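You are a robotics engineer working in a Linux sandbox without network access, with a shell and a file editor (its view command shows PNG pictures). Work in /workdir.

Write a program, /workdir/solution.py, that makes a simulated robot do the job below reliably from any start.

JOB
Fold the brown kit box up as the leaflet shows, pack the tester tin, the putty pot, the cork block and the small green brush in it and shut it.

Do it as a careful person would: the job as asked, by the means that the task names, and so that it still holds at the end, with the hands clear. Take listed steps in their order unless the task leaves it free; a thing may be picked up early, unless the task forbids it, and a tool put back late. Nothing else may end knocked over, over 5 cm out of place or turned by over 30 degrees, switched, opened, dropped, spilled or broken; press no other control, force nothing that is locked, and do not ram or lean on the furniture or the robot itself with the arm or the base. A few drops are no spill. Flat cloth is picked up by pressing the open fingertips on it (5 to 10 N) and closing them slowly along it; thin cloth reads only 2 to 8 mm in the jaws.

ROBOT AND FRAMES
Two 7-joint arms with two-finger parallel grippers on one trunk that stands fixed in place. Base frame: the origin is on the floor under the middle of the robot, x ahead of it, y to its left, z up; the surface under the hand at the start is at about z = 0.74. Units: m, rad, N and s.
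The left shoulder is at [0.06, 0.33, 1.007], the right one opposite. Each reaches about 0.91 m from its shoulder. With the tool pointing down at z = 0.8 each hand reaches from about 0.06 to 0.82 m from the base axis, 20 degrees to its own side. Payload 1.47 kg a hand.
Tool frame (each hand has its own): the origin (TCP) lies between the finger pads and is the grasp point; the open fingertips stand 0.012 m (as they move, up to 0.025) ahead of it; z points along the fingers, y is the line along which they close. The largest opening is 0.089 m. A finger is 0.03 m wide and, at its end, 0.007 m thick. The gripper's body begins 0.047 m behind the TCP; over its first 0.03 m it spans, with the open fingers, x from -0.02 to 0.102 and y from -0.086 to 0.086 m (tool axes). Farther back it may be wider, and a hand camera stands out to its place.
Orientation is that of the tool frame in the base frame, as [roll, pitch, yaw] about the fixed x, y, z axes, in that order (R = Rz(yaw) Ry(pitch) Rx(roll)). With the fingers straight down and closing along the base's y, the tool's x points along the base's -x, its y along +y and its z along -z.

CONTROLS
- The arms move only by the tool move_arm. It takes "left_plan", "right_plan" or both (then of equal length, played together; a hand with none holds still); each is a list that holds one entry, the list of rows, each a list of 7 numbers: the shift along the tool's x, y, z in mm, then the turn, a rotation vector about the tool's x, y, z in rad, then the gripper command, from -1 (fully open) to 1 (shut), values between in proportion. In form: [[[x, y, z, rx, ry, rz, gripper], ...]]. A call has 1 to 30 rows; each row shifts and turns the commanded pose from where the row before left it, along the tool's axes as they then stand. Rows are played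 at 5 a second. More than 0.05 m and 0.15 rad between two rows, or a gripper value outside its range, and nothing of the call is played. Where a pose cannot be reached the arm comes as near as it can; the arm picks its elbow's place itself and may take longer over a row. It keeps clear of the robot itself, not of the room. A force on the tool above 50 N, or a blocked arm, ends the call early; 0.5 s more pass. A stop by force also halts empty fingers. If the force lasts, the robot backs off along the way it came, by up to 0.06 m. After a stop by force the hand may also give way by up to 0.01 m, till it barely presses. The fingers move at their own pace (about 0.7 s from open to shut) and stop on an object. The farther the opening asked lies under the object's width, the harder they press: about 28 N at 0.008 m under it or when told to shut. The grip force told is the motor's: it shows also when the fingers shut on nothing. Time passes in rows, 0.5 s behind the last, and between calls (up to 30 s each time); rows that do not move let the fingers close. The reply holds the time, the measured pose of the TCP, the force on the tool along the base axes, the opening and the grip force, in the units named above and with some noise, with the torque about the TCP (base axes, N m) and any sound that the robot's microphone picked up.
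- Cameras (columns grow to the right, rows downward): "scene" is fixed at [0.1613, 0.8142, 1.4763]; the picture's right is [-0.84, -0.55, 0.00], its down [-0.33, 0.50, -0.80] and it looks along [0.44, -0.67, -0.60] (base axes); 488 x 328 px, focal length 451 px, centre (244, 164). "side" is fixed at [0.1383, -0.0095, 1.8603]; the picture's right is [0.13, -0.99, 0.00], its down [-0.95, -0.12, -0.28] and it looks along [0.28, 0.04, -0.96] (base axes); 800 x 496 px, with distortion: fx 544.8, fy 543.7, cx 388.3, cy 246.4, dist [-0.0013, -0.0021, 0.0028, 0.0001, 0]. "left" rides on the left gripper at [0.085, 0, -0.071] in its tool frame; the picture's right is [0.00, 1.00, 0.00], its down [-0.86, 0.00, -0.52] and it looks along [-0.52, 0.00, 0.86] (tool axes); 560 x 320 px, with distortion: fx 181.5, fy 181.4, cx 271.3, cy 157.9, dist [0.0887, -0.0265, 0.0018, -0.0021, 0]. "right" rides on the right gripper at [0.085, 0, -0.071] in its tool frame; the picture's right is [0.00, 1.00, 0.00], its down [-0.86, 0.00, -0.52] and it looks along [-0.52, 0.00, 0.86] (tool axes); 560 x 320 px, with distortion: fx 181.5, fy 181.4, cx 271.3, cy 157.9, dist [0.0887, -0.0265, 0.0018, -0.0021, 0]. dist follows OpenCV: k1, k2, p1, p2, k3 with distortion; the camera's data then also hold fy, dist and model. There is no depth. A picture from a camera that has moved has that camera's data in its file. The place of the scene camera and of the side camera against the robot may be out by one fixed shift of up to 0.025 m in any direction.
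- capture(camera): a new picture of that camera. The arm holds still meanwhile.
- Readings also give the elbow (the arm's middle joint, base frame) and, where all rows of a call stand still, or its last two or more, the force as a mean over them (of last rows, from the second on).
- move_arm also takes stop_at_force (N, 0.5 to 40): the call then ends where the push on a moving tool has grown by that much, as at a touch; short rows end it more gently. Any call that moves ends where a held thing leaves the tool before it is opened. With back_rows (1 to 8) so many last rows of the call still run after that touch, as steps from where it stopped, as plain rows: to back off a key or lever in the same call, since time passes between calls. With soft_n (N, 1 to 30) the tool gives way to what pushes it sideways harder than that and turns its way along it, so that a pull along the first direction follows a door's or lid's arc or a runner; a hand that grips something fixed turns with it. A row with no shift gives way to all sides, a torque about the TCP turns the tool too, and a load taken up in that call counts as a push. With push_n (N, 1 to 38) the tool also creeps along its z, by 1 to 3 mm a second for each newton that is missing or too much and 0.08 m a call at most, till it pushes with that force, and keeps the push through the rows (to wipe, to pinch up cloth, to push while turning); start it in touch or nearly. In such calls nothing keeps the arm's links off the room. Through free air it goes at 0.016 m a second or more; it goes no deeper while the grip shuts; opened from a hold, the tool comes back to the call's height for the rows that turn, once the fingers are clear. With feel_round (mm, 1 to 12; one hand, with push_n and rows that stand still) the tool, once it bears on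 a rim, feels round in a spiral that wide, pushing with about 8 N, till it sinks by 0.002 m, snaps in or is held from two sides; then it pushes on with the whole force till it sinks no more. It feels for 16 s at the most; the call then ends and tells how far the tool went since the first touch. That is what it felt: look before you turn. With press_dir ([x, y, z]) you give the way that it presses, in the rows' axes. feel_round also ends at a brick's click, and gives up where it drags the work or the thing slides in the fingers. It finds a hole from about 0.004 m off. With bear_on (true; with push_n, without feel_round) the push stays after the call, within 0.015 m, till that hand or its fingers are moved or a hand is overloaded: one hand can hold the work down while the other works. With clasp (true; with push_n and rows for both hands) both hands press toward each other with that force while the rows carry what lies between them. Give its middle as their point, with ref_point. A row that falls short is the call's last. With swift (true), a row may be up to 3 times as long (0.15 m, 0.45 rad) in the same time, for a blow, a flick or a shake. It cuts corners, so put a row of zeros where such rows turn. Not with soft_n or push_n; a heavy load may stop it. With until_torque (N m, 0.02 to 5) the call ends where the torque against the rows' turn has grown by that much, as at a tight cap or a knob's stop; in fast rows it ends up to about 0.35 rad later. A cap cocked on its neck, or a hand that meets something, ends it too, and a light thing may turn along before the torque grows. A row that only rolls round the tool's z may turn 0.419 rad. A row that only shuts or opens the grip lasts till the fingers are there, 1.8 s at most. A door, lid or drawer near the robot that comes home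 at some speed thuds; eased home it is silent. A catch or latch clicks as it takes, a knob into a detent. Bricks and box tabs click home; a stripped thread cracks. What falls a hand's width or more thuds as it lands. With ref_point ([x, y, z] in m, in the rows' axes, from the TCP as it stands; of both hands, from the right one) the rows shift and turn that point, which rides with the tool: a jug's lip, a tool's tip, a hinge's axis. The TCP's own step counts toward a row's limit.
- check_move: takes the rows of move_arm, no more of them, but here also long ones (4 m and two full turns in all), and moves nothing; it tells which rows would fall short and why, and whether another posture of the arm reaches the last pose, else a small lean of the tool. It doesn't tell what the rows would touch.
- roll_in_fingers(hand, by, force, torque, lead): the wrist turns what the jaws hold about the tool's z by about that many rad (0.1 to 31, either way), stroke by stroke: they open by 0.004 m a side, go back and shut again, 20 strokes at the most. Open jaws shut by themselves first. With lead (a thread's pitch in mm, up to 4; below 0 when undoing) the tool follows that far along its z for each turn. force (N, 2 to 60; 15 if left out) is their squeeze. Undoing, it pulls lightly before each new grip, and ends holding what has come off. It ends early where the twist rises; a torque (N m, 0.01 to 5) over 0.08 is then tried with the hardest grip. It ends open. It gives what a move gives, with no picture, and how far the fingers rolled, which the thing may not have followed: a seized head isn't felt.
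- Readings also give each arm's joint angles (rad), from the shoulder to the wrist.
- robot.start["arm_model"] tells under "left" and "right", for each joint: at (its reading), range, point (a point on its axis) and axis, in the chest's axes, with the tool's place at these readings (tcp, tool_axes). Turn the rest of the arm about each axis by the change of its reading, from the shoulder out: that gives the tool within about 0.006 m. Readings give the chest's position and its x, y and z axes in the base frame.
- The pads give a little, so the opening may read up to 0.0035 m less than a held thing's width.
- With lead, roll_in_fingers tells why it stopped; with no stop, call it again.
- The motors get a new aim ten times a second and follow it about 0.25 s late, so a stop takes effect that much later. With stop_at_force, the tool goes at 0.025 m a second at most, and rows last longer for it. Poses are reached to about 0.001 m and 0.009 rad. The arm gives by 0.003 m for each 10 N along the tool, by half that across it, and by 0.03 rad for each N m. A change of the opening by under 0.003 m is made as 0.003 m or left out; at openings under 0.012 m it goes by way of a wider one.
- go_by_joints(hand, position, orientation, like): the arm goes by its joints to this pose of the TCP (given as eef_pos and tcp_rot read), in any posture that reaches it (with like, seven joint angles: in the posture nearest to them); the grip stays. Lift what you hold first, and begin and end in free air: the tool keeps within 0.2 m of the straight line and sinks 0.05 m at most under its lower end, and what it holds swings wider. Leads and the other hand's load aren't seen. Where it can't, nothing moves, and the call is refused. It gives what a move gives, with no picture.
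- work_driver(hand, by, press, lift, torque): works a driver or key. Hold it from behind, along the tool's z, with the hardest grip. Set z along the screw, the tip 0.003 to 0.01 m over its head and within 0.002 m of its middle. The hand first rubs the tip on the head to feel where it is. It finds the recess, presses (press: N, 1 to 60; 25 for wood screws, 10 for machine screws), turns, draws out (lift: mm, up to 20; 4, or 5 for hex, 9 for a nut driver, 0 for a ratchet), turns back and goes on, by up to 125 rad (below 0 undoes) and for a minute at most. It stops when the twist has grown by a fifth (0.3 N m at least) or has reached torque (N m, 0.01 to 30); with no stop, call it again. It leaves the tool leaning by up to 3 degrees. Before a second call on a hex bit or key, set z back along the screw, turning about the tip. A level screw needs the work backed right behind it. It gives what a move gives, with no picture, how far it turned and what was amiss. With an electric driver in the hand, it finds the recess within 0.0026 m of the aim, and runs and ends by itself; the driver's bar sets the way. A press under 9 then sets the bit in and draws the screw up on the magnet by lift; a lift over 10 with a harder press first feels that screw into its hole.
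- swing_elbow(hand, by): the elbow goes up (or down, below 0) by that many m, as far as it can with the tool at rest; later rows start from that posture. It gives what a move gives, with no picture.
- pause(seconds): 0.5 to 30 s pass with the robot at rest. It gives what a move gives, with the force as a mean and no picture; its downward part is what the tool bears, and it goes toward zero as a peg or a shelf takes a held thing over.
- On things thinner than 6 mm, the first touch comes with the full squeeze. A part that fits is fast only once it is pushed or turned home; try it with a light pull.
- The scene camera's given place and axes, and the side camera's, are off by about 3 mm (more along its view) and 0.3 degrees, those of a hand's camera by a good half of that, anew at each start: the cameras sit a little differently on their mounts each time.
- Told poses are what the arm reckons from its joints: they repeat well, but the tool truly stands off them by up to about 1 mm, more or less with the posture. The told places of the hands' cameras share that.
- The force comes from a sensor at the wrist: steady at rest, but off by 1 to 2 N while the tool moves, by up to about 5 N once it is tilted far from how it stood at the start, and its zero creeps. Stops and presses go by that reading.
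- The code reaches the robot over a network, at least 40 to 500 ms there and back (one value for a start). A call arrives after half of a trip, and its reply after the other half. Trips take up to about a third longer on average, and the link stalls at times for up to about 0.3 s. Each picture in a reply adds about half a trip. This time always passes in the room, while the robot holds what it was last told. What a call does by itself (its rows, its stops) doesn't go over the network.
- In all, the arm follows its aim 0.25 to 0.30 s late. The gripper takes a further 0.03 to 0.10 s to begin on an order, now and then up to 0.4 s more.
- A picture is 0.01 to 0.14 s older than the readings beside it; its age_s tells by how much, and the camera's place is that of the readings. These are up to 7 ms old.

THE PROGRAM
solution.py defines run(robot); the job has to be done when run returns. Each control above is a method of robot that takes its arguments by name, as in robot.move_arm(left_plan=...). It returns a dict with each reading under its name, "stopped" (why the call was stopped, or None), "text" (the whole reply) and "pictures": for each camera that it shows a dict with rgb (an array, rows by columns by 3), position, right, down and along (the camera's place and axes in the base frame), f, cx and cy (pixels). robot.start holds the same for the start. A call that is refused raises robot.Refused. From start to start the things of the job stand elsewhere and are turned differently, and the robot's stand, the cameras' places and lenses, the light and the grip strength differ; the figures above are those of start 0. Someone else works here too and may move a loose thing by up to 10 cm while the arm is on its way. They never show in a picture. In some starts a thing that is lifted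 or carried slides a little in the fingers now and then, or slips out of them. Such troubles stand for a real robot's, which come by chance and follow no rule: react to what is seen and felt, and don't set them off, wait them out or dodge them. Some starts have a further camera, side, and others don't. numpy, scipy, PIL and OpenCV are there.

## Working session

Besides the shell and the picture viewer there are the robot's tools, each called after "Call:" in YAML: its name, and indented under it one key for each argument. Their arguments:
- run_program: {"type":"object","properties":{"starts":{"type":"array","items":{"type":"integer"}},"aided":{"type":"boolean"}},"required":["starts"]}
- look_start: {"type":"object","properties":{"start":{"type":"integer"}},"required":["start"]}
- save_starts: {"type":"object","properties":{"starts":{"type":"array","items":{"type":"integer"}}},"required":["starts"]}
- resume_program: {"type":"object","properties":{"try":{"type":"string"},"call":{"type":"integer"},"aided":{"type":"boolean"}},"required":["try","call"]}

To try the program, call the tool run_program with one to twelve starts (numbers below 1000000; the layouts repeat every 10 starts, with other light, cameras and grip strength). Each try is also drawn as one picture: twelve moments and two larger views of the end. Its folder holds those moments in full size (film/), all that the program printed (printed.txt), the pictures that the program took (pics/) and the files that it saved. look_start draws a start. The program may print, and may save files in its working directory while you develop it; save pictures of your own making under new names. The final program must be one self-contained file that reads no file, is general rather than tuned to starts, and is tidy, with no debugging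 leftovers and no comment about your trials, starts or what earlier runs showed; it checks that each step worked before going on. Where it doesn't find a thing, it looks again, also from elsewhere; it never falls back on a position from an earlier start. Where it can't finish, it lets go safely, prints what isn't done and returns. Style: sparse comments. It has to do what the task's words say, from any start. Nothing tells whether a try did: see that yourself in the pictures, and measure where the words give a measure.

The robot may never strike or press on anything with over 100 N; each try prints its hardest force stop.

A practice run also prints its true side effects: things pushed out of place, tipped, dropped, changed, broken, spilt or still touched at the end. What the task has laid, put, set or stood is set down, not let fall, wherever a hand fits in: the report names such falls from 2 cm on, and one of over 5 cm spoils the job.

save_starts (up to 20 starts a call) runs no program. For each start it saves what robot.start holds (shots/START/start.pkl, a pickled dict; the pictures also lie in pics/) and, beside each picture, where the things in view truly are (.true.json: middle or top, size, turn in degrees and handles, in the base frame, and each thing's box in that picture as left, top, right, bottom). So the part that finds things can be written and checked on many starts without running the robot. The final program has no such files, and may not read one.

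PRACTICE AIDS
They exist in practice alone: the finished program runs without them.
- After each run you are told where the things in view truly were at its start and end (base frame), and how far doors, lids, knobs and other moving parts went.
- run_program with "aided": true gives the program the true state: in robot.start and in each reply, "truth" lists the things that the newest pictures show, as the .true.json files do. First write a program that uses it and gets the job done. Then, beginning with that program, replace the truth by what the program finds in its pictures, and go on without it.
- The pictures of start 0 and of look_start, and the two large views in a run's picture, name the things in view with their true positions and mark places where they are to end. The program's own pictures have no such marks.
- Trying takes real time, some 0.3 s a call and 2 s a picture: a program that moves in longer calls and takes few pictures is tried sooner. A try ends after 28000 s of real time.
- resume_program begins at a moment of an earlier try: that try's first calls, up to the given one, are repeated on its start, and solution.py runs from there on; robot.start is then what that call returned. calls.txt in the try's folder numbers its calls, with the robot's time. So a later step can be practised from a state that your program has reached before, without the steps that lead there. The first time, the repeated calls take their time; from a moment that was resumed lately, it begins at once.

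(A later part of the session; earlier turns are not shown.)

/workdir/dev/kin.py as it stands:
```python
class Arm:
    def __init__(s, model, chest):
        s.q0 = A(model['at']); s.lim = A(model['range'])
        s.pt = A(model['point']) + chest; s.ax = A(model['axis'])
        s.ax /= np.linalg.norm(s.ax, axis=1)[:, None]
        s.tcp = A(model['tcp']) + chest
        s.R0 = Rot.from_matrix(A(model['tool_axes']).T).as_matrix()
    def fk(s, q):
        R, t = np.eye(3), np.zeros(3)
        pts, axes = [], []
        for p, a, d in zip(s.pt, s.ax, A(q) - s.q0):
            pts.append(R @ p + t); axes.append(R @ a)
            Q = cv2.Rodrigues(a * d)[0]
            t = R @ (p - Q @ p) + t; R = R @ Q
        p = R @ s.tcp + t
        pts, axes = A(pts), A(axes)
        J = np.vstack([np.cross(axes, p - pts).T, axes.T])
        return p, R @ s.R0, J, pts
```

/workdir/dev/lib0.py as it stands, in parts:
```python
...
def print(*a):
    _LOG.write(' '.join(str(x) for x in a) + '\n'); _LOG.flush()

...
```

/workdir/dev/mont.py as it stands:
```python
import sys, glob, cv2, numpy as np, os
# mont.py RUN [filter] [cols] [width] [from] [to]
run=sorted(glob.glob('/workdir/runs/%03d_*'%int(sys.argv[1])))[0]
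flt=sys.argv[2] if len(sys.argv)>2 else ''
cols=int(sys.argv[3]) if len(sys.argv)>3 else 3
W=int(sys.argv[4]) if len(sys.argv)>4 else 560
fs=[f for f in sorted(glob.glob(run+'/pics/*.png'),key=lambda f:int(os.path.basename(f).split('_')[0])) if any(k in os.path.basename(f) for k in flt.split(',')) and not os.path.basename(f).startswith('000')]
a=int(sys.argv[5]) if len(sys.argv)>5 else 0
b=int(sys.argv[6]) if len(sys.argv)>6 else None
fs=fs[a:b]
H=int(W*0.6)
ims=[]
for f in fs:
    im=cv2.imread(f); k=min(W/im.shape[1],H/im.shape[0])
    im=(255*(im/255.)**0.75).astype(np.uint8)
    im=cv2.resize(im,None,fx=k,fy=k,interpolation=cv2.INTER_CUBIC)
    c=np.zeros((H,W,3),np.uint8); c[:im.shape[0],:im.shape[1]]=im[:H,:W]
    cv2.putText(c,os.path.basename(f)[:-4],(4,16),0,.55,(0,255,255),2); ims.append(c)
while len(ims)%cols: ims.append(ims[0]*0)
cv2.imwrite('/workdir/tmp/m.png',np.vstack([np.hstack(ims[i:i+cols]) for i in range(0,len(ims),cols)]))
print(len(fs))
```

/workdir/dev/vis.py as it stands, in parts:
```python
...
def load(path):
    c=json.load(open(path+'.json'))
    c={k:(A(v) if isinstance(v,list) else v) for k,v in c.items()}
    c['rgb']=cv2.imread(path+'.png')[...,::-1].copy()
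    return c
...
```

```bash
cd /workdir; pip list 2>/dev/null | head -30; which gcc g++ cc; python3 -c "
import pickle, numpy as np, glob
np.set_printoptions(precision=2,suppress=True,linewidth=170)
R=pickle.load(open(glob.glob('runs/009*/rec.pkl')[0],'rb'))
for i,(h,c,p,q,F,M) in enumerate(R):
    if i<12 or 26<i<38: print(i,h[0],p[0]*1000,(p[0]-c[0])*1000,np.array(F),np.array(q))
"; cat runs/009*/calls.txt | tr '\n' ';'
```

```text
0 l [503.4   9.6 765.7] [ 3.15 -1.96  7.06] [-2.06  1.61 13.54] [ 0.03  0.56  0.53  2.1   0.21  0.39 -2.94]
1 r [ 490.6 -166.   762.5] [ 0.05 -0.09 -0.22] [-0.05  0.25  0.1 ] [ 2.42 -0.68 -2.08  2.24 -0.88  0.73 -2.12]
2 l [503.7  10.5 766.6] [ 3.45 -1.06  7.96] [-0.2   1.73  3.48] [ 0.03  0.56  0.53  2.1   0.21  0.39 -2.93]
3 r [ 491.8 -153.9  754.3] [ 0.28 -1.96  0.34] [-0.67 -3.65  2.24] [ 2.48 -0.71 -2.1   2.21 -0.91  0.73 -2.08]
4 l [504.5  11.4 769. ] [ 4.25 -0.16 10.36] [-1.25  4.5   7.74] [ 0.03  0.55  0.53  2.1   0.21  0.4  -2.93]
5 r [ 492.7 -147.   776.5] [ 0.56 -3.91 -2.15] [-0.18 -6.12 -1.7 ] [ 2.44 -0.68 -2.04  2.2  -0.85  0.78 -2.09]
6 l [503.4   9.6 766.6] [ 3.15 -1.96  7.96] [-0.27  1.46  3.72] [ 0.03  0.56  0.53  2.1   0.21  0.39 -2.93]
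7 r [ 492.8 -127.8  797.8] [-0.42 -0.09  0.71] [-0.25 -0.01  0.2 ] [ 2.45 -0.67 -1.98  2.18 -0.81  0.82 -2.09]
8 l [503.4   9.5 766.7] [ 3.15 -2.06  8.06] [-0.23  1.41  3.69] [ 0.03  0.56  0.53  2.1   0.21  0.39 -2.93]
9 r [ 491.6 -147.3  772.5] [-0.25 -0.    0.39] [-0.15  0.15 -0.13] [ 2.44 -0.68 -2.05  2.21 -0.87  0.76 -2.09]
10 l [503.4   9.5 766.7] [ 3.15 -2.06  8.06] [-0.2   1.19  3.56] [ 0.03  0.56  0.53  2.1   0.21  0.39 -2.93]
11 r [ 495.  -103.7  789.3] [ 0.09 -0.25 -0.06] [-0.19  0.03  0.12] [ 2.56 -0.69 -2.04  2.13 -0.82  0.82 -2.05]
27 r [ 493.7 -122.8  790.4] [0.15 0.21 0.68] [-0.4  -0.09  0.09] [ 2.48 -0.68 -2.01  2.17 -0.83  0.81 -2.07]
28 l [503.5   9.4 766.7] [ 3.25 -2.16  8.06] [-0.07  1.06  3.49] [ 0.03  0.56  0.53  2.1   0.21  0.39 -2.93]
29 r [ 493.7 -122.8  790.3] [0.15 0.21 0.58] [-0.4  -0.06 -0.01] [ 2.48 -0.68 -2.01  2.17 -0.83  0.81 -2.07]
30 l [512.5  81.3 769.8] [ 3.05 -1.61  7.08] [0.08 0.05 0.12] [ 0.04  0.49  0.46  2.08 -0.29  0.61 -2.53]
31 r [497.5 -91.6 765.8] [2.89 1.48 7.06] [-0.04 -1.24 15.04] [ 2.4  -0.84 -2.07  2.25 -0.83  0.45 -2.19]
32 l [511.4  67.5 762.5] [ 2.92 -1.44  7.12] [-0.1   0.13 -0.11] [ 0.07  0.52  0.45  2.05 -0.31  0.61 -2.49]
33 r [497.5 -91.6 765.8] [2.89 1.48 7.06] [-0.07 -1.47 15.41] [ 2.4  -0.84 -2.07  2.25 -0.83  0.45 -2.19]
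34 l [510.3  55.  787.7] [ 2.67 -1.77  7.63] [-0.03  0.14 -0.17] [ 0.07  0.48  0.48  2.03 -0.28  0.67 -2.49]
35 r [497.5 -91.6 765.8] [2.89 1.48 7.06] [-0.01 -1.5  15.36] [ 2.4  -0.84 -2.07  2.25 -0.83  0.45 -2.19]
36 l [509.3  39.6 806.6] [ 2.75 -1.78  8.08] [ 0.   -0.03  0.  ] [ 0.09  0.47  0.5   1.99 -0.27  0.72 -2.47]
37 r [497.5 -91.5 765.8] [2.89 1.58 7.06] [-0.04 -1.51 15.42] [ 2.4  -0.84 -2.07  2.25 -0.83  0.45 -2.19]
1 1.7 s move_arm;2 3.7 s move_arm;3 5.3 s move_arm;4 7.2 s move_arm;5 9.2 s move_arm;6 10.9 s move_arm;7 13.6 s move_arm;8 15.9 s move_arm;9 18.0 s move_arm;10 20.5 s move_arm;11 21.9 s move_arm;12 23.4 s move_arm;13 25.7 s move_arm;14 27.4 s move_arm;15 29.7 s move_arm;16 31.4 s move_arm;17 33.9 s move_arm;18 35.9 s move_arm;19 56.5 s pause;20 56.6 s capture;21 57.6 s move_arm;22 58.5 s move_arm;23 60.0 s move_arm;24 61.7 s move_arm;25 63.4 s move_arm;26 65.3 s move_arm;27 67.4 s move_arm;28 69.3 s move_arm;29 72.0 s move_arm;30 74.3 s move_arm;31 76.3 s move_arm;32 78.8 s move_arm;33 80.1 s move_arm;34 81.6 s move_arm;35 83.9 s move_arm;36 85.6 s move_arm;37 87.9 s move_arm;38 89.6 s move_arm;39 92.2 s move_arm;40 94.1 s move_arm;41 114.7 s pause;42 114.8 s capture;which: no gcc in (/usr/local/sbin:/usr/local/bin:/usr/sbin:/usr/bin:/sbin:/bin)
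which: no g++ in (/usr/local/sbin:/usr/local/bin:/usr/sbin:/usr/bin:/sbin:/bin)
which: no cc in (/usr/local/sbin:/usr/local/bin:/usr/sbin:/usr/bin:/sbin:/bin)
```

View /workdir/runs/009_start0/film.png

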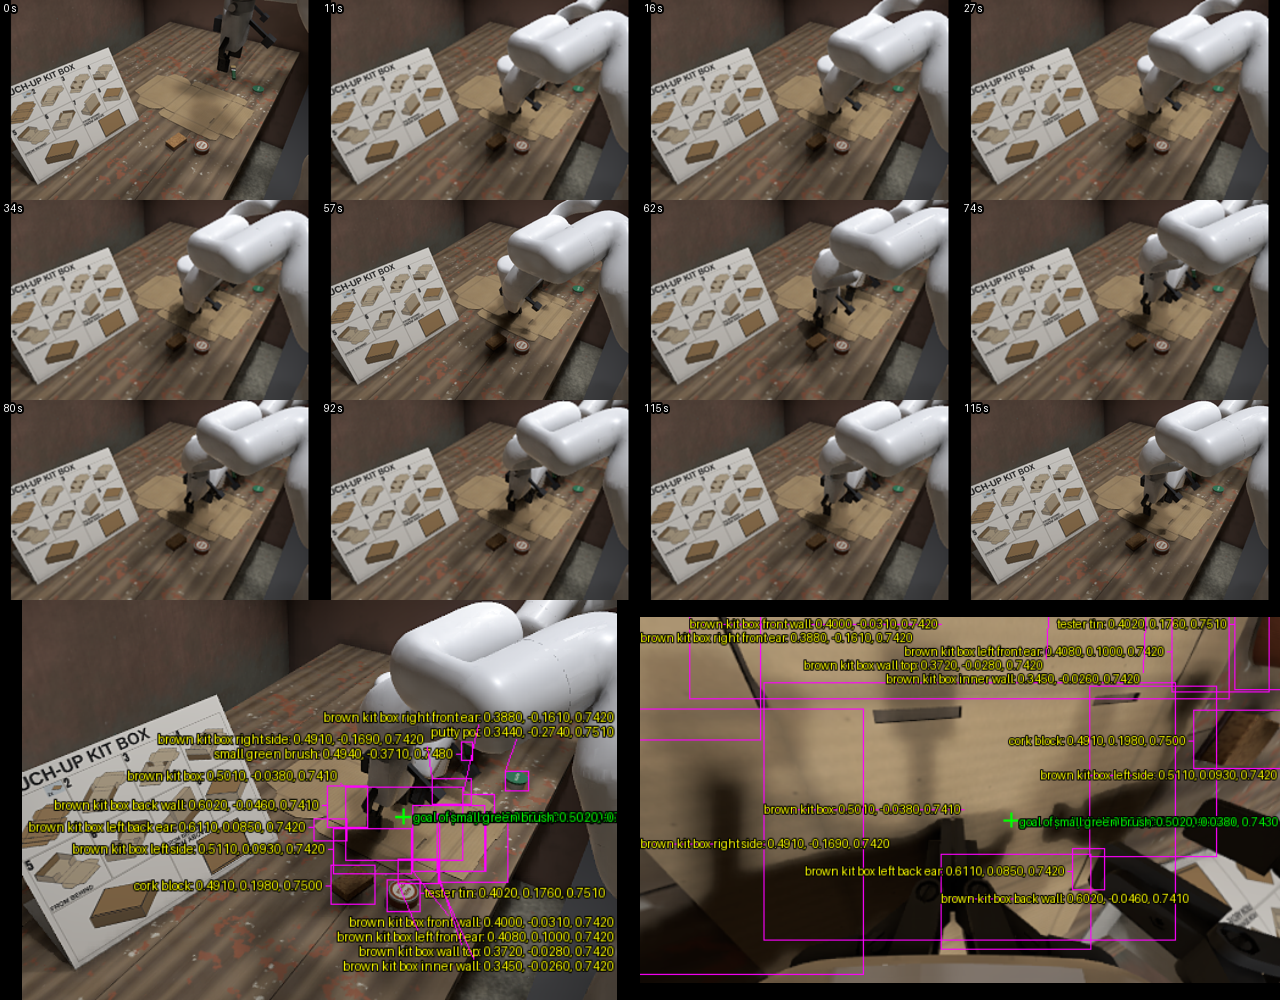

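```bash
cd /workdir; cat > dev/fitk.py <<'EOF'
import pickle, numpy as np, glob, cv2, sys
from scipy.spatial.transform import Rotation as Rot
from scipy.optimize import nnls
A=np.array
np.set_printoptions(precision=2,suppress=True,linewidth=170)
exec(open('dev/kin.py').read())
d=pickle.load(open('shots/0/start.pkl','rb'))
arms={h:Arm(d['arm_model'][h],A(d['chest position'])) for h in ('left','right')}
R=pickle.load(open(glob.glob('runs/009*/rec.pkl')[0],'rb'))
for i in (0,3,5,31):
    h,c,p,q,F,M=R[i]
    P,Q,J,_=arms[h].fk(q)
    w=np.r_[F,M]
    tau=J.T@w
    e=np.r_[(p[0]-c[0])*1000, Rot.from_matrix(p[1]@c[1].T).as_rotvec()*1000]
    print(i,'fk err',(P-p[0])*1000,'w',w,'tau',tau,'e',e)
    for K in ([1500,1500,1000,1000,1000,800,800],[600,600,400,400,100,100,60]):
        print('    ',J@(tau/A(K))*1000)
EOF
python3 dev/fitk.py
```

```text
0 fk err [ 0.55 -0.38  0.11] w [-2.06  1.61 13.54 -0.05  0.1   0.  ] tau [-0.05 -5.54  1.99 -3.39  0.16 -0.61  0.04] e [ 3.15 -1.96  7.06 -3.69 -9.77 -0.01]
     [ 2.14 -1.54  3.24 -2.98 -7.12 -0.28]
     [  6.33  -4.01   8.49  -8.99 -20.81   2.29]
3 fk err [-0.04  0.04 -0.03] w [-0.67 -3.65  2.24 -0.18 -0.05 -0.02] tau [-1.48  1.1  -1.14 -0.37 -0.23  0.77  0.02] e [ 0.28 -1.96  0.34 -4.84  2.35 -0.01]
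     [ 0.44 -1.29 -0.12 -1.86 -0.03 -1.9 ]
     [ 0.56 -4.4  -0.76 -9.7   1.78 -3.64]
5 fk err [-0.22  0.02 -0.05] w [-0.18 -6.12 -1.7  -0.01 -0.05  0.02] tau [-2.59  0.56 -3.14  0.31 -0.44  1.38 -0.02] e [ 0.56 -3.91 -2.15 -0.85  2.07 -4.  ]
     [ 0.18 -2.57 -0.98 -3.43  1.93 -3.62]
     [ -0.53  -8.55  -3.26 -17.73   8.11  -6.25]
31 fk err [ 0.43 -0.55 -0.05] w [-0.04 -1.24 15.04  0.01 -0.07 -0.01] tau [-0.54  2.7   4.76 -3.42  0.06 -2.09 -0.02] e [ 2.89  1.48  7.06  6.41 -8.48  0.02]
     [ 2.5   1.6   3.08  3.83 -7.8   0.01]
     [  8.45   6.1    9.84  20.83 -27.83  -3.23]
```

```bash
cd /workdir; cat > dev/core.py <<'EOF'
import numpy as np, cv2
from scipy.spatial.transform import Rotation as Rot

A = np.array
HANDS = ('left', 'right')
OTHER = {'left': 'right', 'right': 'left'}
SIGN = {'left': 1, 'right': -1}
UP = A([0.0, 0.0, 1.0])
OPEN = 88.8


def unit(v):
    v = A(v, float)
    return v / np.linalg.norm(v)


def rot(axis, deg):
    return cv2.Rodrigues(unit(axis) * np.radians(deg))[0]


def sind(a):
    return np.sin(np.radians(a))


def cosd(a):
    return np.cos(np.radians(a))


def down(camera_dir):
    """Fingers straight down, the hand's camera toward camera_dir."""
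    x = unit([camera_dir[0], camera_dir[1], 0])
    return np.column_stack([x, np.cross(-UP, x), -UP])


def tip_depth(width):
    return np.sqrt(54.7 ** 2 - (width / 2 - 9.4) ** 2) - 29.5


class Hands:
    """Both arms; poses are (TCP in mm, rotation, opening in mm)."""

    def __init__(self, robot):
        self.robot = robot
        self.read = dict(robot.start)
        self.reply = robot.start
        self.aim = {}
        for h in HANDS:
            shut = self.read[h + '_grip_force'] > 5
            self.aim[h] = (*self.pose(h), 0.0 if shut else self.width(h))

    def pose(self, h):
        return (A(self.read[h + '_eef_pos']) * 1000,
                Rot.from_euler('xyz', self.read[h + '_tcp_rot']).as_matrix())

    def width(self, h):
        return self.read[h + '_grip_width'] * 1000

    def force(self, h):
        return A(self.reply.get(h + '_mean force', self.read[h + '_wrist_force']))

    def take(self, reply):
        self.read.update(reply)
        self.reply = reply
        return reply

    def track(self, h, ways, step, turn):
        p, R, w = self.aim[h]
        out = []
        for q, Q, v in ways:
            q = p if q is None else A(q, float)
            Q = R if Q is None else Q
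            w = w if v is None else v
            rv = Rot.from_matrix(R.T @ Q).as_rotvec()
            n = max(1, int(np.ceil(max(np.linalg.norm(q - p) / step, np.linalg.norm(rv) / turn))))
            out += [(p + (q - p) * i / n, R @ cv2.Rodrigues(rv * i / n)[0], w) for i in range(1, n + 1)]
            p, R = q, Q
        return out

    def rows(self, h, track):
        p, R, _ = self.aim[h]
        out = []
        for q, Q, w in track:
            grip = np.clip(1 - 2 * w / OPEN, -1, 1)
            out.append([float(x) for x in (*(R.T @ (q - p)), *Rot.from_matrix(R.T @ Q).as_rotvec(), grip)])
            p, R = q, Q
        return [out]

    def move(self, ways, step=45, turn=0.14, **options):
        if options.get('swift'):
            step, turn = max(step, 80), max(turn, 0.36)
        tracks = {h: self.track(h, v, step, turn) for h, v in ways.items()}
        n = max(map(len, tracks.values()))
        tracks = {h: t + t[-1:] * (n - len(t)) for h, t in tracks.items()}
        for i in range(0, n, 30):
            part = {h: t[i:i + 30] for h, t in tracks.items()}
            reply = self.take(self.robot.move_arm(**{h + '_plan': self.rows(h, t) for h, t in part.items()}, **options))
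            self.aim.update({h: t[-1] for h, t in part.items()})
            self.resync(part, reply['stopped'])
            if reply['stopped']:
                print('stopped:', reply['stopped'][:90])
                return False
        return True

    def resync(self, moved, stopped):
        for h in HANDS:
            p, R = self.pose(h)
            q, Q, w = self.aim[h]
            load = np.linalg.norm(self.force(h))
            off = np.linalg.norm(p - q)
            twist = np.linalg.norm(Rot.from_matrix(Q.T @ R).as_rotvec())
            if stopped or off > 3 + 0.9 * load or twist > 0.04 + 0.004 * load:
                if not stopped:
                    print('fell short', h, np.round(p - q, 1), round(twist, 3), self.read[h + '_joint angles'])
                self.aim[h] = (p, R, w)
            elif h in moved and load < 1.2:
                self.aim[h] = (q + 0.25 * (p - q), Q, w)

    def look(self, camera):
        reply = self.robot.capture(camera=camera)
        self.read.update(reply)
        return reply['pictures'][camera]


STAY = (None, None, None)


class Frame:
    """The box's axes: x toward the lid, y to the left, z up from the table; mm."""

    def __init__(self, x, y, yaw, z):
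        self.o = A([x, y, z], float)
        self.yaw = yaw
        self.R = rot(UP, yaw)

    def p(self, x, y, z):
        return self.o + self.R @ A([x, y, z], float)

    def d(self, x, y, z=0):
        return self.R @ A([x, y, z], float)

    def local(self, p):
        return self.R.T @ (A(p) - self.o)
EOF
cat > dev/dbg.py <<'EOF'
np.set_printoptions(precision=1, suppress=True, linewidth=170)
_LOG = open('log.txt', 'w')
def print(*a):
    _LOG.write(' '.join(str(x) for x in a) + '\n'); _LOG.flush()
KEYS = {'right side': 'rs', 'left side': 'ls', 'right front ear': 'rfe', 'left front ear': 'lfe', 'right back ear': 'rbe',
        'left back ear': 'lbe', 'front wall': 'fw', 'wall top': 'wt', 'inner wall': 'iw', 'back wall': 'bw', 'lid': 'lid',
        'right lid wing': 'rw', 'left lid wing': 'lw'}
SEEN = {}
def truth(H):
    T = {t['name'].replace('brown kit box ', ''): t for t in H.read.get('truth', [])}
    SEEN.update(T)
    return T
def true_box(H):
    truth(H)
    t = SEEN['brown kit box']
    return Frame(t['centre'][0] * 1000, t['centre'][1] * 1000, t['yaw'] + 90, 740)
def true_angle(H, k):
    truth(H)
    return [t['now'] for n, t in SEEN.items() if KEYS.get(n, n) == k][0]
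_calls = [0]
def note(H, B, tag, hands=HANDS):
    out = '%5.1f %-9s' % (H.read['t'], tag)
    for h in hands:
        p, R = H.pose(h)
        out += ' %s%s F%s w%.0f' % (h[0], B.local(p + R[:, 2] * tip_depth(H.width(h))), B.R.T @ H.force(h), H.width(h))
    T = truth(H)
    for n, t in sorted(T.items()):
        if 'now' in t and abs(t['now']) > 0.6:
            out += ' %s=%.0f' % (KEYS.get(n, n), t['now'])
    bx = T.get('brown kit box')
    if bx:
        out += ' box%s %.0f t%s' % (np.round(B.local(A(bx['centre']) * 1000)), bx['yaw'] + 90 - B.yaw, bx['tilt'])
    extra = [l for l in H.reply['text'].split('\n') if not l.startswith(('t:', 'left', 'right', 'chest', 'stopped'))]
    print(out, *extra)
EOF
cat > dev/steps.py <<'EOF'
CARD = 2.8


def shut_tip(p, R):
    return (A(p, float) - R[:, 2] * tip_depth(0), R, 0)


class Job:
    def __init__(self, robot):
        self.H = Hands(robot)
        self.B = true_box(self.H)

    def holder_pose(self, h, lean=15):
        return rot(self.B.d(SIGN[h], 0), lean) @ down(self.B.d(1, 0))

    def press_ways(self, h, x, y, R, force=25, brace=(0, 0)):
        p = shut_tip(self.B.p(x, y, CARD + 1), R)[0]
        radial = unit([p[0] - 60, p[1] - 330 * SIGN[h], 0])
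        q = p - force * (0.48 * UP + 0.24 * radial)
        return [(p + 3 * UP, R, 0), ((p + q) / 2, R, 0), (q, R, 0), (q + 0.6 * self.B.d(*brace), R, 0)]

    def lift_ways(self, h, z):
        p = self.H.aim[h][0]
        return [(A([p[0], p[1], self.B.o[2] + z]), None, None)]

    def pad_pose(self, hinge, out, camera):
        """Poses of the outer finger's pad edge, given as (outward, up) from the hinge's foot."""
        R = rot(np.cross(out, UP), -2.5) @ down(camera)
        side = np.sign(R[:, 1] @ out)

        def at(u, z, w=OPEN):
            return (hinge + out * u + UP * z - R @ A([0, side * w / 2, tip_depth(w)]), R, w)

        def where(h):
            p, Q = self.H.pose(h)
            w = self.H.width(h)
            d = p + Q @ A([0, side * w / 2, tip_depth(w)]) - hinge
            return d @ out, d[2]
        return at, where

    def raise_panel(self, h, key, hinge, out, camera, length, hold, goal=88, squeeze=5.5):
        H, B, o = self.H, self.B, OTHER[h]
        at, where = self.pad_pose(B.p(*hinge, 0), B.d(*out), B.d(*camera))
        Rh = self.holder_pose(o)
        H.move({h: self.lift_ways(h, 105) + [at(length + 10, 85), at(length + 10, 15)],
                o: self.lift_ways(o, 105) + [shut_tip(B.p(*hold, 80), Rh), shut_tip(B.p(*hold, 15), Rh)]}, swift=True)
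        note(H, B, 'near')
        H.move({o: self.press_ways(o, *hold, Rh, brace=4 * A(out)) + [STAY],
                h: [at(length + 8, 4), at(length + 7, -1.3), at(length + 3, -1.3), at(length - 1, -1.3), at(length - squeeze, -1.3), STAY]})
        note(H, B, 'edge')
        edge, z0 = where(h)
        print('edge', edge, z0)
        u0 = edge - length
        z0 -= 0.7

        def arc(t, pre, low=0, w=OPEN):
            return at(u0 + length * cosd(t) + 1.4 * sind(t) - pre, z0 + length * sind(t) + 1.4 * (1 - cosd(t)) - low, w)
        H.move({h: [arc(t, squeeze - max(0, t - 28) / 12) for t in (0, 3, 7, 12, 18, 25, 32, 40, 48, 56)]})
        note(H, B, 'lifted')
        low = 14
        ways = [arc(47, 1), arc(38, -1), arc(36, -5, 0, 40), arc(36, -5, low, 40), arc(40, 2, low, 40)]
        ways += [arc(t, 3, low, 40) for t in (50, 60, 70, 80, 90)]
        r = length - low + 1.5

        def bend(t):
            return at(u0 + 1.4 / sind(t) + r * cosd(t) / sind(t) - 3, r, 40)
        push = goal + 12
        for i in range(3):
            H.move({h: ways + [bend(push)]})
            note(H, B, 'push %.0f' % push)
            H.move({h: [at(u0 + 16, r, 40)]})
            H.look(h)
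            note(H, B, 'free')
            rest = true_angle(H, key)
            if rest > goal - 1.5:
                break
            push += goal - rest
            ways = [bend(90)]

    def fold_ear(self, h, key, end, goal=90):
        H, B, s = self.H, self.B, SIGN[h]
        R = down(B.d(1, 0))

        def at(t, gap=0, z=22):
            along = A([end * cosd(t), -s * sind(t)])
            normal = A([end * sind(t), s * cosd(t)])
            corner = A([15 * np.clip(normal[0] * 8, -1, 1), 7 * np.clip(normal[1] * 8, -1, 1)])
            c = A([end * 73.2, s * 106.5]) + 36 * along + (1.4 + gap) * normal + corner
            return shut_tip(B.p(*c, z), R)
        ways = [at(0, 12, 70), at(0, 12)] + [at(t) for t in (5, 20, 35, 50, 65, 80, 92)]
        push = goal + 14
        for i in range(3):
            H.move({h: ways + [at(push, -1)]})
            note(H, B, 'ear %.0f' % push, [h])
            H.move({h: [at(85, 12)]})
            H.look(h)
            note(H, B, 'free', [h])
            rest = true_angle(H, key)
            if rest > goal - 3:
                break
            push += goal - rest
            ways = [at(90)]
        H.move({h: [at(85, 12, 70)]})


def run(robot):
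    J = Job(robot)
    H = J.H
    B = J.B
    H.move({h: [(B.p(0, SIGN[h] * 170, 200), down(B.d(0, -SIGN[h])), None), (B.p(0, SIGN[h] * 120, 150), down(B.d(1, 0)), None)] for h in HANDS}, swift=True)
    note(H, B, 'turned'); print(H.read['left_joint angles'], H.read['right_joint angles'])
    H.look('left'); H.look('right')
    for h in ('right', 'left'):
        s = SIGN[h]
        J.B = true_box(H)
        J.raise_panel(h, h[0] + 's', (0, s * 106.5), (0, s), (1, 0), 49, (0, -s * 45))
        print(H.read['left_joint angles'], H.read['right_joint angles'])
    H.look('scene')
EOF
cat dev/core.py dev/dbg.py dev/steps.py > solution.py
```

```text
(no output)
```

Call:
run_program:
  starts: [0]
  aided: true

```text
start 0: the program ran to its end; ended at 32 s after 28 calls; force stops 1, the hardest at 50 N; side effects: none; picture: runs/010_start0/film.png
truly, at the start (base frame, m): brown kit box middle [0.499, -0.045, 0.741], turned -94.0 degrees; tester tin middle [0.402, 0.176, 0.751], turned 90.0 degrees; brown kit box inside top [0.5, -0.045, 0.743], turned -94.0 degrees; putty pot middle [0.344, -0.274, 0.751], turned 96.0 degrees; cork block middle [0.491, 0.198, 0.75], turned 76.0 degrees; small green brush middle [0.494, -0.371, 0.748], turned -67.0 degrees; brown kit box right side middle [0.489, -0.176, 0.741], turned to 0.0 degrees (shut 90.0, open 0.0); brown kit box right front ear middle [0.387, -0.168, 0.741], turned to -0.0 degrees (shut 90.0, open 0.0); brown kit box right back ear middle [0.589, -0.183, 0.741], turned to 0.0 degrees (shut 90.0, open 0.0); brown kit box left front ear middle [0.406, 0.093, 0.741], turned to -0.0 degrees (shut 90.0, open 0.0); brown kit box right lid wing middle [0.69, -0.18, 0.741], turned to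 0.0 degrees (shut 90.0, open 0.0); brown kit box front wall middle [0.398, -0.038, 0.741], turned to -0.0 degrees (shut 90.0, open 0.0); brown kit box back wall middle [0.6, -0.053, 0.741], turned to -0.0 degrees (shut 90.0, open 0.0); brown kit box wall top middle [0.37, -0.036, 0.741], turned to -0.0 degrees (shut 90.0, open 0.0); brown kit box left side middle [0.508, 0.086, 0.741], turned to 0.0 degrees (shut 90.0, open 0.0); brown kit box inner wall middle [0.343, -0.034, 0.741], turned to -0.0 degrees (shut 90.0, open 0.0)
truly, at the end (base frame, m): brown kit box middle [0.498, -0.044, 0.742], turned -94.0 degrees; tester tin middle [0.402, 0.176, 0.751], turned 90.0 degrees; brown kit box inside top [0.5, -0.044, 0.743], turned -94.0 degrees; putty pot middle [0.344, -0.274, 0.751], turned 96.0 degrees; cork block middle [0.491, 0.198, 0.75], turned 76.0 degrees; small green brush middle [0.494, -0.371, 0.748], turned -67.0 degrees; brown kit box right side middle [0.488, -0.175, 0.742], turned to 1.0 degrees (shut 90.0, open 0.0); brown kit box left side middle [0.507, 0.086, 0.742], turned to 0.0 degrees (shut 90.0, open 0.0); brown kit box right back ear middle [0.589, -0.182, 0.742], turned to 0.0 degrees (shut 90.0, open 0.0); brown kit box right front ear middle [0.386, -0.167, 0.742], turned to -0.0 degrees (shut 90.0, open 0.0); brown kit box back wall middle [0.599, -0.052, 0.742], turned to 0.0 degrees (shut 90.0, open 0.0); brown kit box front wall middle [0.397, -0.037, 0.742], turned to 0.0 degrees (shut 90.0, open 0.0); brown kit box left back ear middle [0.608, 0.079, 0.742], turned to 0.0 degrees (shut 90.0, open 0.0); brown kit box left front ear middle [0.405, 0.094, 0.742], turned to 0.0 degrees (shut 90.0, open 0.0); brown kit box wall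 top middle [0.369, -0.035, 0.742], turned to -0.0 degrees (shut 90.0, open 0.0); brown kit box inner wall middle [0.342, -0.033, 0.742], turned to -0.0 degrees (shut 90.0, open 0.0)
truly, parts that move: brown kit box right side turns from 90 (shut) to 0 (open) degrees: 0 at the start, 0 to 1 on the way, 1 at the end; brown kit box right front ear turns from 90 (shut) to 0 (open) degrees: -0 at the start, -0 to -0 on the way, -0 at the end; brown kit box right back ear turns from 90 (shut) to 0 (open) degrees: 0 at the start, 0 to 0 on the way, 0 at the end; brown kit box left front ear turns from 90 (shut) to 0 (open) degrees: -0 at the start, -0 to -0 on the way, 0 at the end; brown kit box right lid wing turns from 90 (shut) to 0 (open) degrees: 0 at the start, 0 to 0 on the way, 0 at the end; brown kit box front wall turns from 90 (shut) to 0 (open) degrees: -0 at the start, -0 to -0 on the way, 0 at the end; brown kit box back wall turns from 90 (shut) to 0 (open) degrees: -0 at the start, -0 to -0 on the way, 0 at the end; brown kit box wall top turns from 90 (shut) to 0 (open) degrees: -0 at the start, -0 to -0 on the way, -0 at the end
```

```bash
cd /workdir; cat runs/010*/log.txt; python3 dev/mont.py 10 '' 3 560
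```

```text
  2.7 turned    l[  0.5 120.2 137.7] F[ 0.1 -0.1  0.3] w89 r[   0.8 -120.4  137.1] F[-0.3 -0.1 -0.1] w89 box[0. 0. 1.] 0 t0
[1.042, 0.267, -0.559, 1.984, 0.173, 0.932, 0.332] [1.471, 0.162, -1.134, 2.19, 0.188, 0.892, 0.297]
  4.8 near      l[ 0.2 45.1 14.5] F[0.3 0.  0.2] w0 r[  -0.3 -121.7   16.5] F[-0.3  0.2  0.2] w89 box[0. 0. 1.] 0 t0
  6.7 edge      l[-1.  45.4  2.4] F[-0.9  3.9 16.9] w0 r[   0.9 -111.1    1.8] F[-0.9 -8.7  4.1] w89 box[0. 0. 1.] 0 t0
edge 48.99033819600135 -0.24735441884990905
fell short right [ -3.3 -21.5 -24. ] 0.023 [1.199, 0.471, -0.813, 2.236, 0.63, 0.66, 0.009]
  9.0 lifted    l[-0.3 46.5  2.6] F[-3.4  8.3 18.4] w0 r[  -1.9 -109.4   17.1] F[  0.7 -11.1  -8.7] w86 rs=1 box[-0.  1.  1.] 0 t0
fell short right [ -3.7 -30.  -30.6] 0.022 [1.199, 0.471, -0.813, 2.236, 0.63, 0.66, 0.009]
  9.9 push 100  l[-0.4 46.6  2.6] F[-3.3  8.4 18.5] w0 r[  -1.7 -109.3   17.2] F[  0.7 -11.2  -8.7] w86 rs=1 box[-0.  1.  1.] 0 t0
fell short right [  0.1   2.7 -24.4] 0.006 [1.215, 0.461, -0.817, 2.231, 0.621, 0.656, 0.017]
 11.4 free      l[-0.3 46.4  2.4] F[-0.6  3.6 17.2] w0 r[  0.  -99.9  13. ] F[-0.2  0.2  0.2] w40 rs=1 box[-0.  1.  1.] 0 t0
fell short right [ 18.6 268.8 -24.4] 0.006 [1.213, 0.461, -0.817, 2.231, 0.621, 0.656, 0.017]
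 12.5 push 187  l[-0.3 46.4  2.4] F[-0.6  3.5 17.1] w0 r[ -0.1 -99.9  13. ] F[-0.2 -0.   0.4] w40 rs=1 box[-0.  1.  1.] 0 t0
fell short right [  0.    2.7 -24.4] 0.006 [1.213, 0.461, -0.817, 2.231, 0.621, 0.656, 0.017]
 13.4 free      l[-0.3 46.3  2.4] F[-0.6  3.4 17.1] w0 r[ -0.1 -99.9  13. ] F[-0.2 -0.   0.4] w40 rs=1 box[-0.  1.  1.] 0 t0
fell short right [ -1.6 -20.2 -24.4] 0.006 [1.213, 0.461, -0.817, 2.231, 0.621, 0.656, 0.017]
 14.5 push 274  l[-0.3 46.3  2.4] F[-0.4  3.5 17.2] w0 r[ -0.1 -99.9  13. ] F[-0.4  0.1  0.4] w40 rs=1 box[-0.  1.  1.] 0 t0
fell short right [  0.    2.7 -24.4] 0.006 [1.213, 0.461, -0.817, 2.231, 0.621, 0.656, 0.017]
 15.4 free      l[-0.3 46.3  2.4] F[-0.4  3.4 17.1] w0 r[ -0.1 -99.9  13. ] F[-0.3  0.1  0.4] w40 rs=1 box[-0.  1.  1.] 0 t0
[1.133, 0.719, -0.489, 1.712, 0.129, 0.932, 0.579] [1.213, 0.461, -0.817, 2.231, 0.621, 0.656, 0.017]
stopped: stopped in row 2 (right hand): the force on the tool passed its limit at 50 N (the reading
 16.8 near      l[-5.6 44.1 29.4] F[-0.1  0.2 -0.1] w0 r[   0.9 -101.    24.5] F[-0.1 -0.2  0.4] w40 rs=1 box[-1. -0.  2.] 0 t0 stops so far: 1, the hardest at 50 N
fell short left [ -6.6 -41.2  28.6] 0.201 [1.08, 0.586, -0.471, 1.866, 0.168, 0.834, 0.483]
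fell short right [  2.  -55.5  31. ] 0.267 [1.257, 0.463, -0.848, 2.206, 0.557, 0.689, 0.093]
 18.3 edge      l[-3.7 66.6 29.4] F[ 0.1 -0.1 -0.1] w89 r[  0.9 -94.7  22. ] F[-0.3 -0.1  0.2] w0 rs=1 box[-1. -0.  2.] 0 t0 stops so far: 1, the hardest at 50 N
edge 3.9154914755616983 36.38681690622218
 21.2 lifted    l[ 0.1 42.5 79. ] F[-0.1  0.1 -0.1] w89 r[  0.9 -94.6  22. ] F[-0.2 -0.1  0.2] w0 rs=1 box[-1. -0.  2.] 0 t0 stops so far: 1, the hardest at 50 N
 24.2 push 100  l[-0.1 33.6 37.4] F[0.  0.  0.2] w40 r[  1.  -94.9  21.9] F[-0.3 -0.   0.2] w0 rs=1 box[-1. -0.  2.] 0 t0 stops so far: 1, the hardest at 50 N
 25.3 free      l[-0.4 58.1 37.1] F[ 0.2  0.2 -0.1] w40 r[  0.9 -94.9  21.9] F[-0.2 -0.   0.1] w0 rs=1 box[-1. -0.  2.] 0 t0 stops so far: 1, the hardest at 50 N
 27.6 push 188  l[  0.1 287.6  37.7] F[ 0.  -0.2 -0.2] w40 r[  1.  -94.6  22. ] F[-0.2  0.2  0.3] w0 rs=1 box[-1. -0.  2.] 0 t0 stops so far: 1, the hardest at 50 N
 29.5 free      l[-0.3 57.7 36.9] F[ 0.2  0.1 -0.1] w40 r[  0.9 -94.6  22. ] F[-0.3  0.1  0.2] w0 rs=1 box[-1. -0.  2.] 0 t0 stops so far: 1, the hardest at 50 N
 30.9 push 276  l[-0.6 32.8 36.5] F[-0.   0.1  0.1] w40 r[  0.9 -94.7  22. ] F[-0.1  0.2  0.3] w0 rs=1 box[-1. -0.  2.] 0 t0 stops so far: 1, the hardest at 50 N
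 31.9 free      l[ 0.3 57.8 37.9] F[-0.1 -0.1  0.1] w40 r[  0.9 -94.7  22. ] F[-0.1 -0.   0.2] w0 rs=1 box[-1. -0.  2.] 0 t0 stops so far: 1, the hardest at 50 N
[0.969, 0.485, -0.387, 1.943, 0.314, 0.747, 0.318] [1.257, 0.461, -0.846, 2.206, 0.557, 0.689, 0.093]
9
```

```bash
cd /workdir; ls runs/010*/film; python3 -c "
import cv2,glob,numpy as np
fs=sorted(glob.glob('runs/010*/film/*.png'))
ims=[cv2.resize(cv2.imread(f),(732,492),interpolation=cv2.INTER_CUBIC) for f in (fs[2],fs[4])]
ps=sorted(glob.glob('runs/010*/pics/*.png'))
print(ps)
ims+=[cv2.resize(cv2.imread(f),(732,492),interpolation=cv2.INTER_CUBIC) for f in (ps[6],ps[-1])]
im=np.vstack([np.hstack(ims[:2]),np.hstack(ims[2:])])
cv2.imwrite('tmp/m.png',(255*(im/255.)**0.7).astype(np.uint8))"; grep -h stopped runs/010*/calls.txt | head
```

```text
00_0s.png
01_7s.png
02_7s.png
03_12s.png
04_18s.png
05_18s.png
06_24s.png
07_24s.png
08_30s.png
09_32s.png
10_32s.png
11_32s.png
['runs/010_start0/pics/000_left.png', 'runs/010_start0/pics/000_right.png', 'runs/010_start0/pics/000_scene.png', 'runs/010_start0/pics/000_side.png', 'runs/010_start0/pics/002_left.png', 'runs/010_start0/pics/003_right.png', 'runs/010_start0/pics/010_right.png', 'runs/010_start0/pics/014_right.png', 'runs/010_start0/pics/017_right.png', 'runs/010_start0/pics/025_left.png', 'runs/010_start0/pics/029_left.png', 'runs/010_start0/pics/032_left.png', 'runs/010_start0/pics/033_scene.png']
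```

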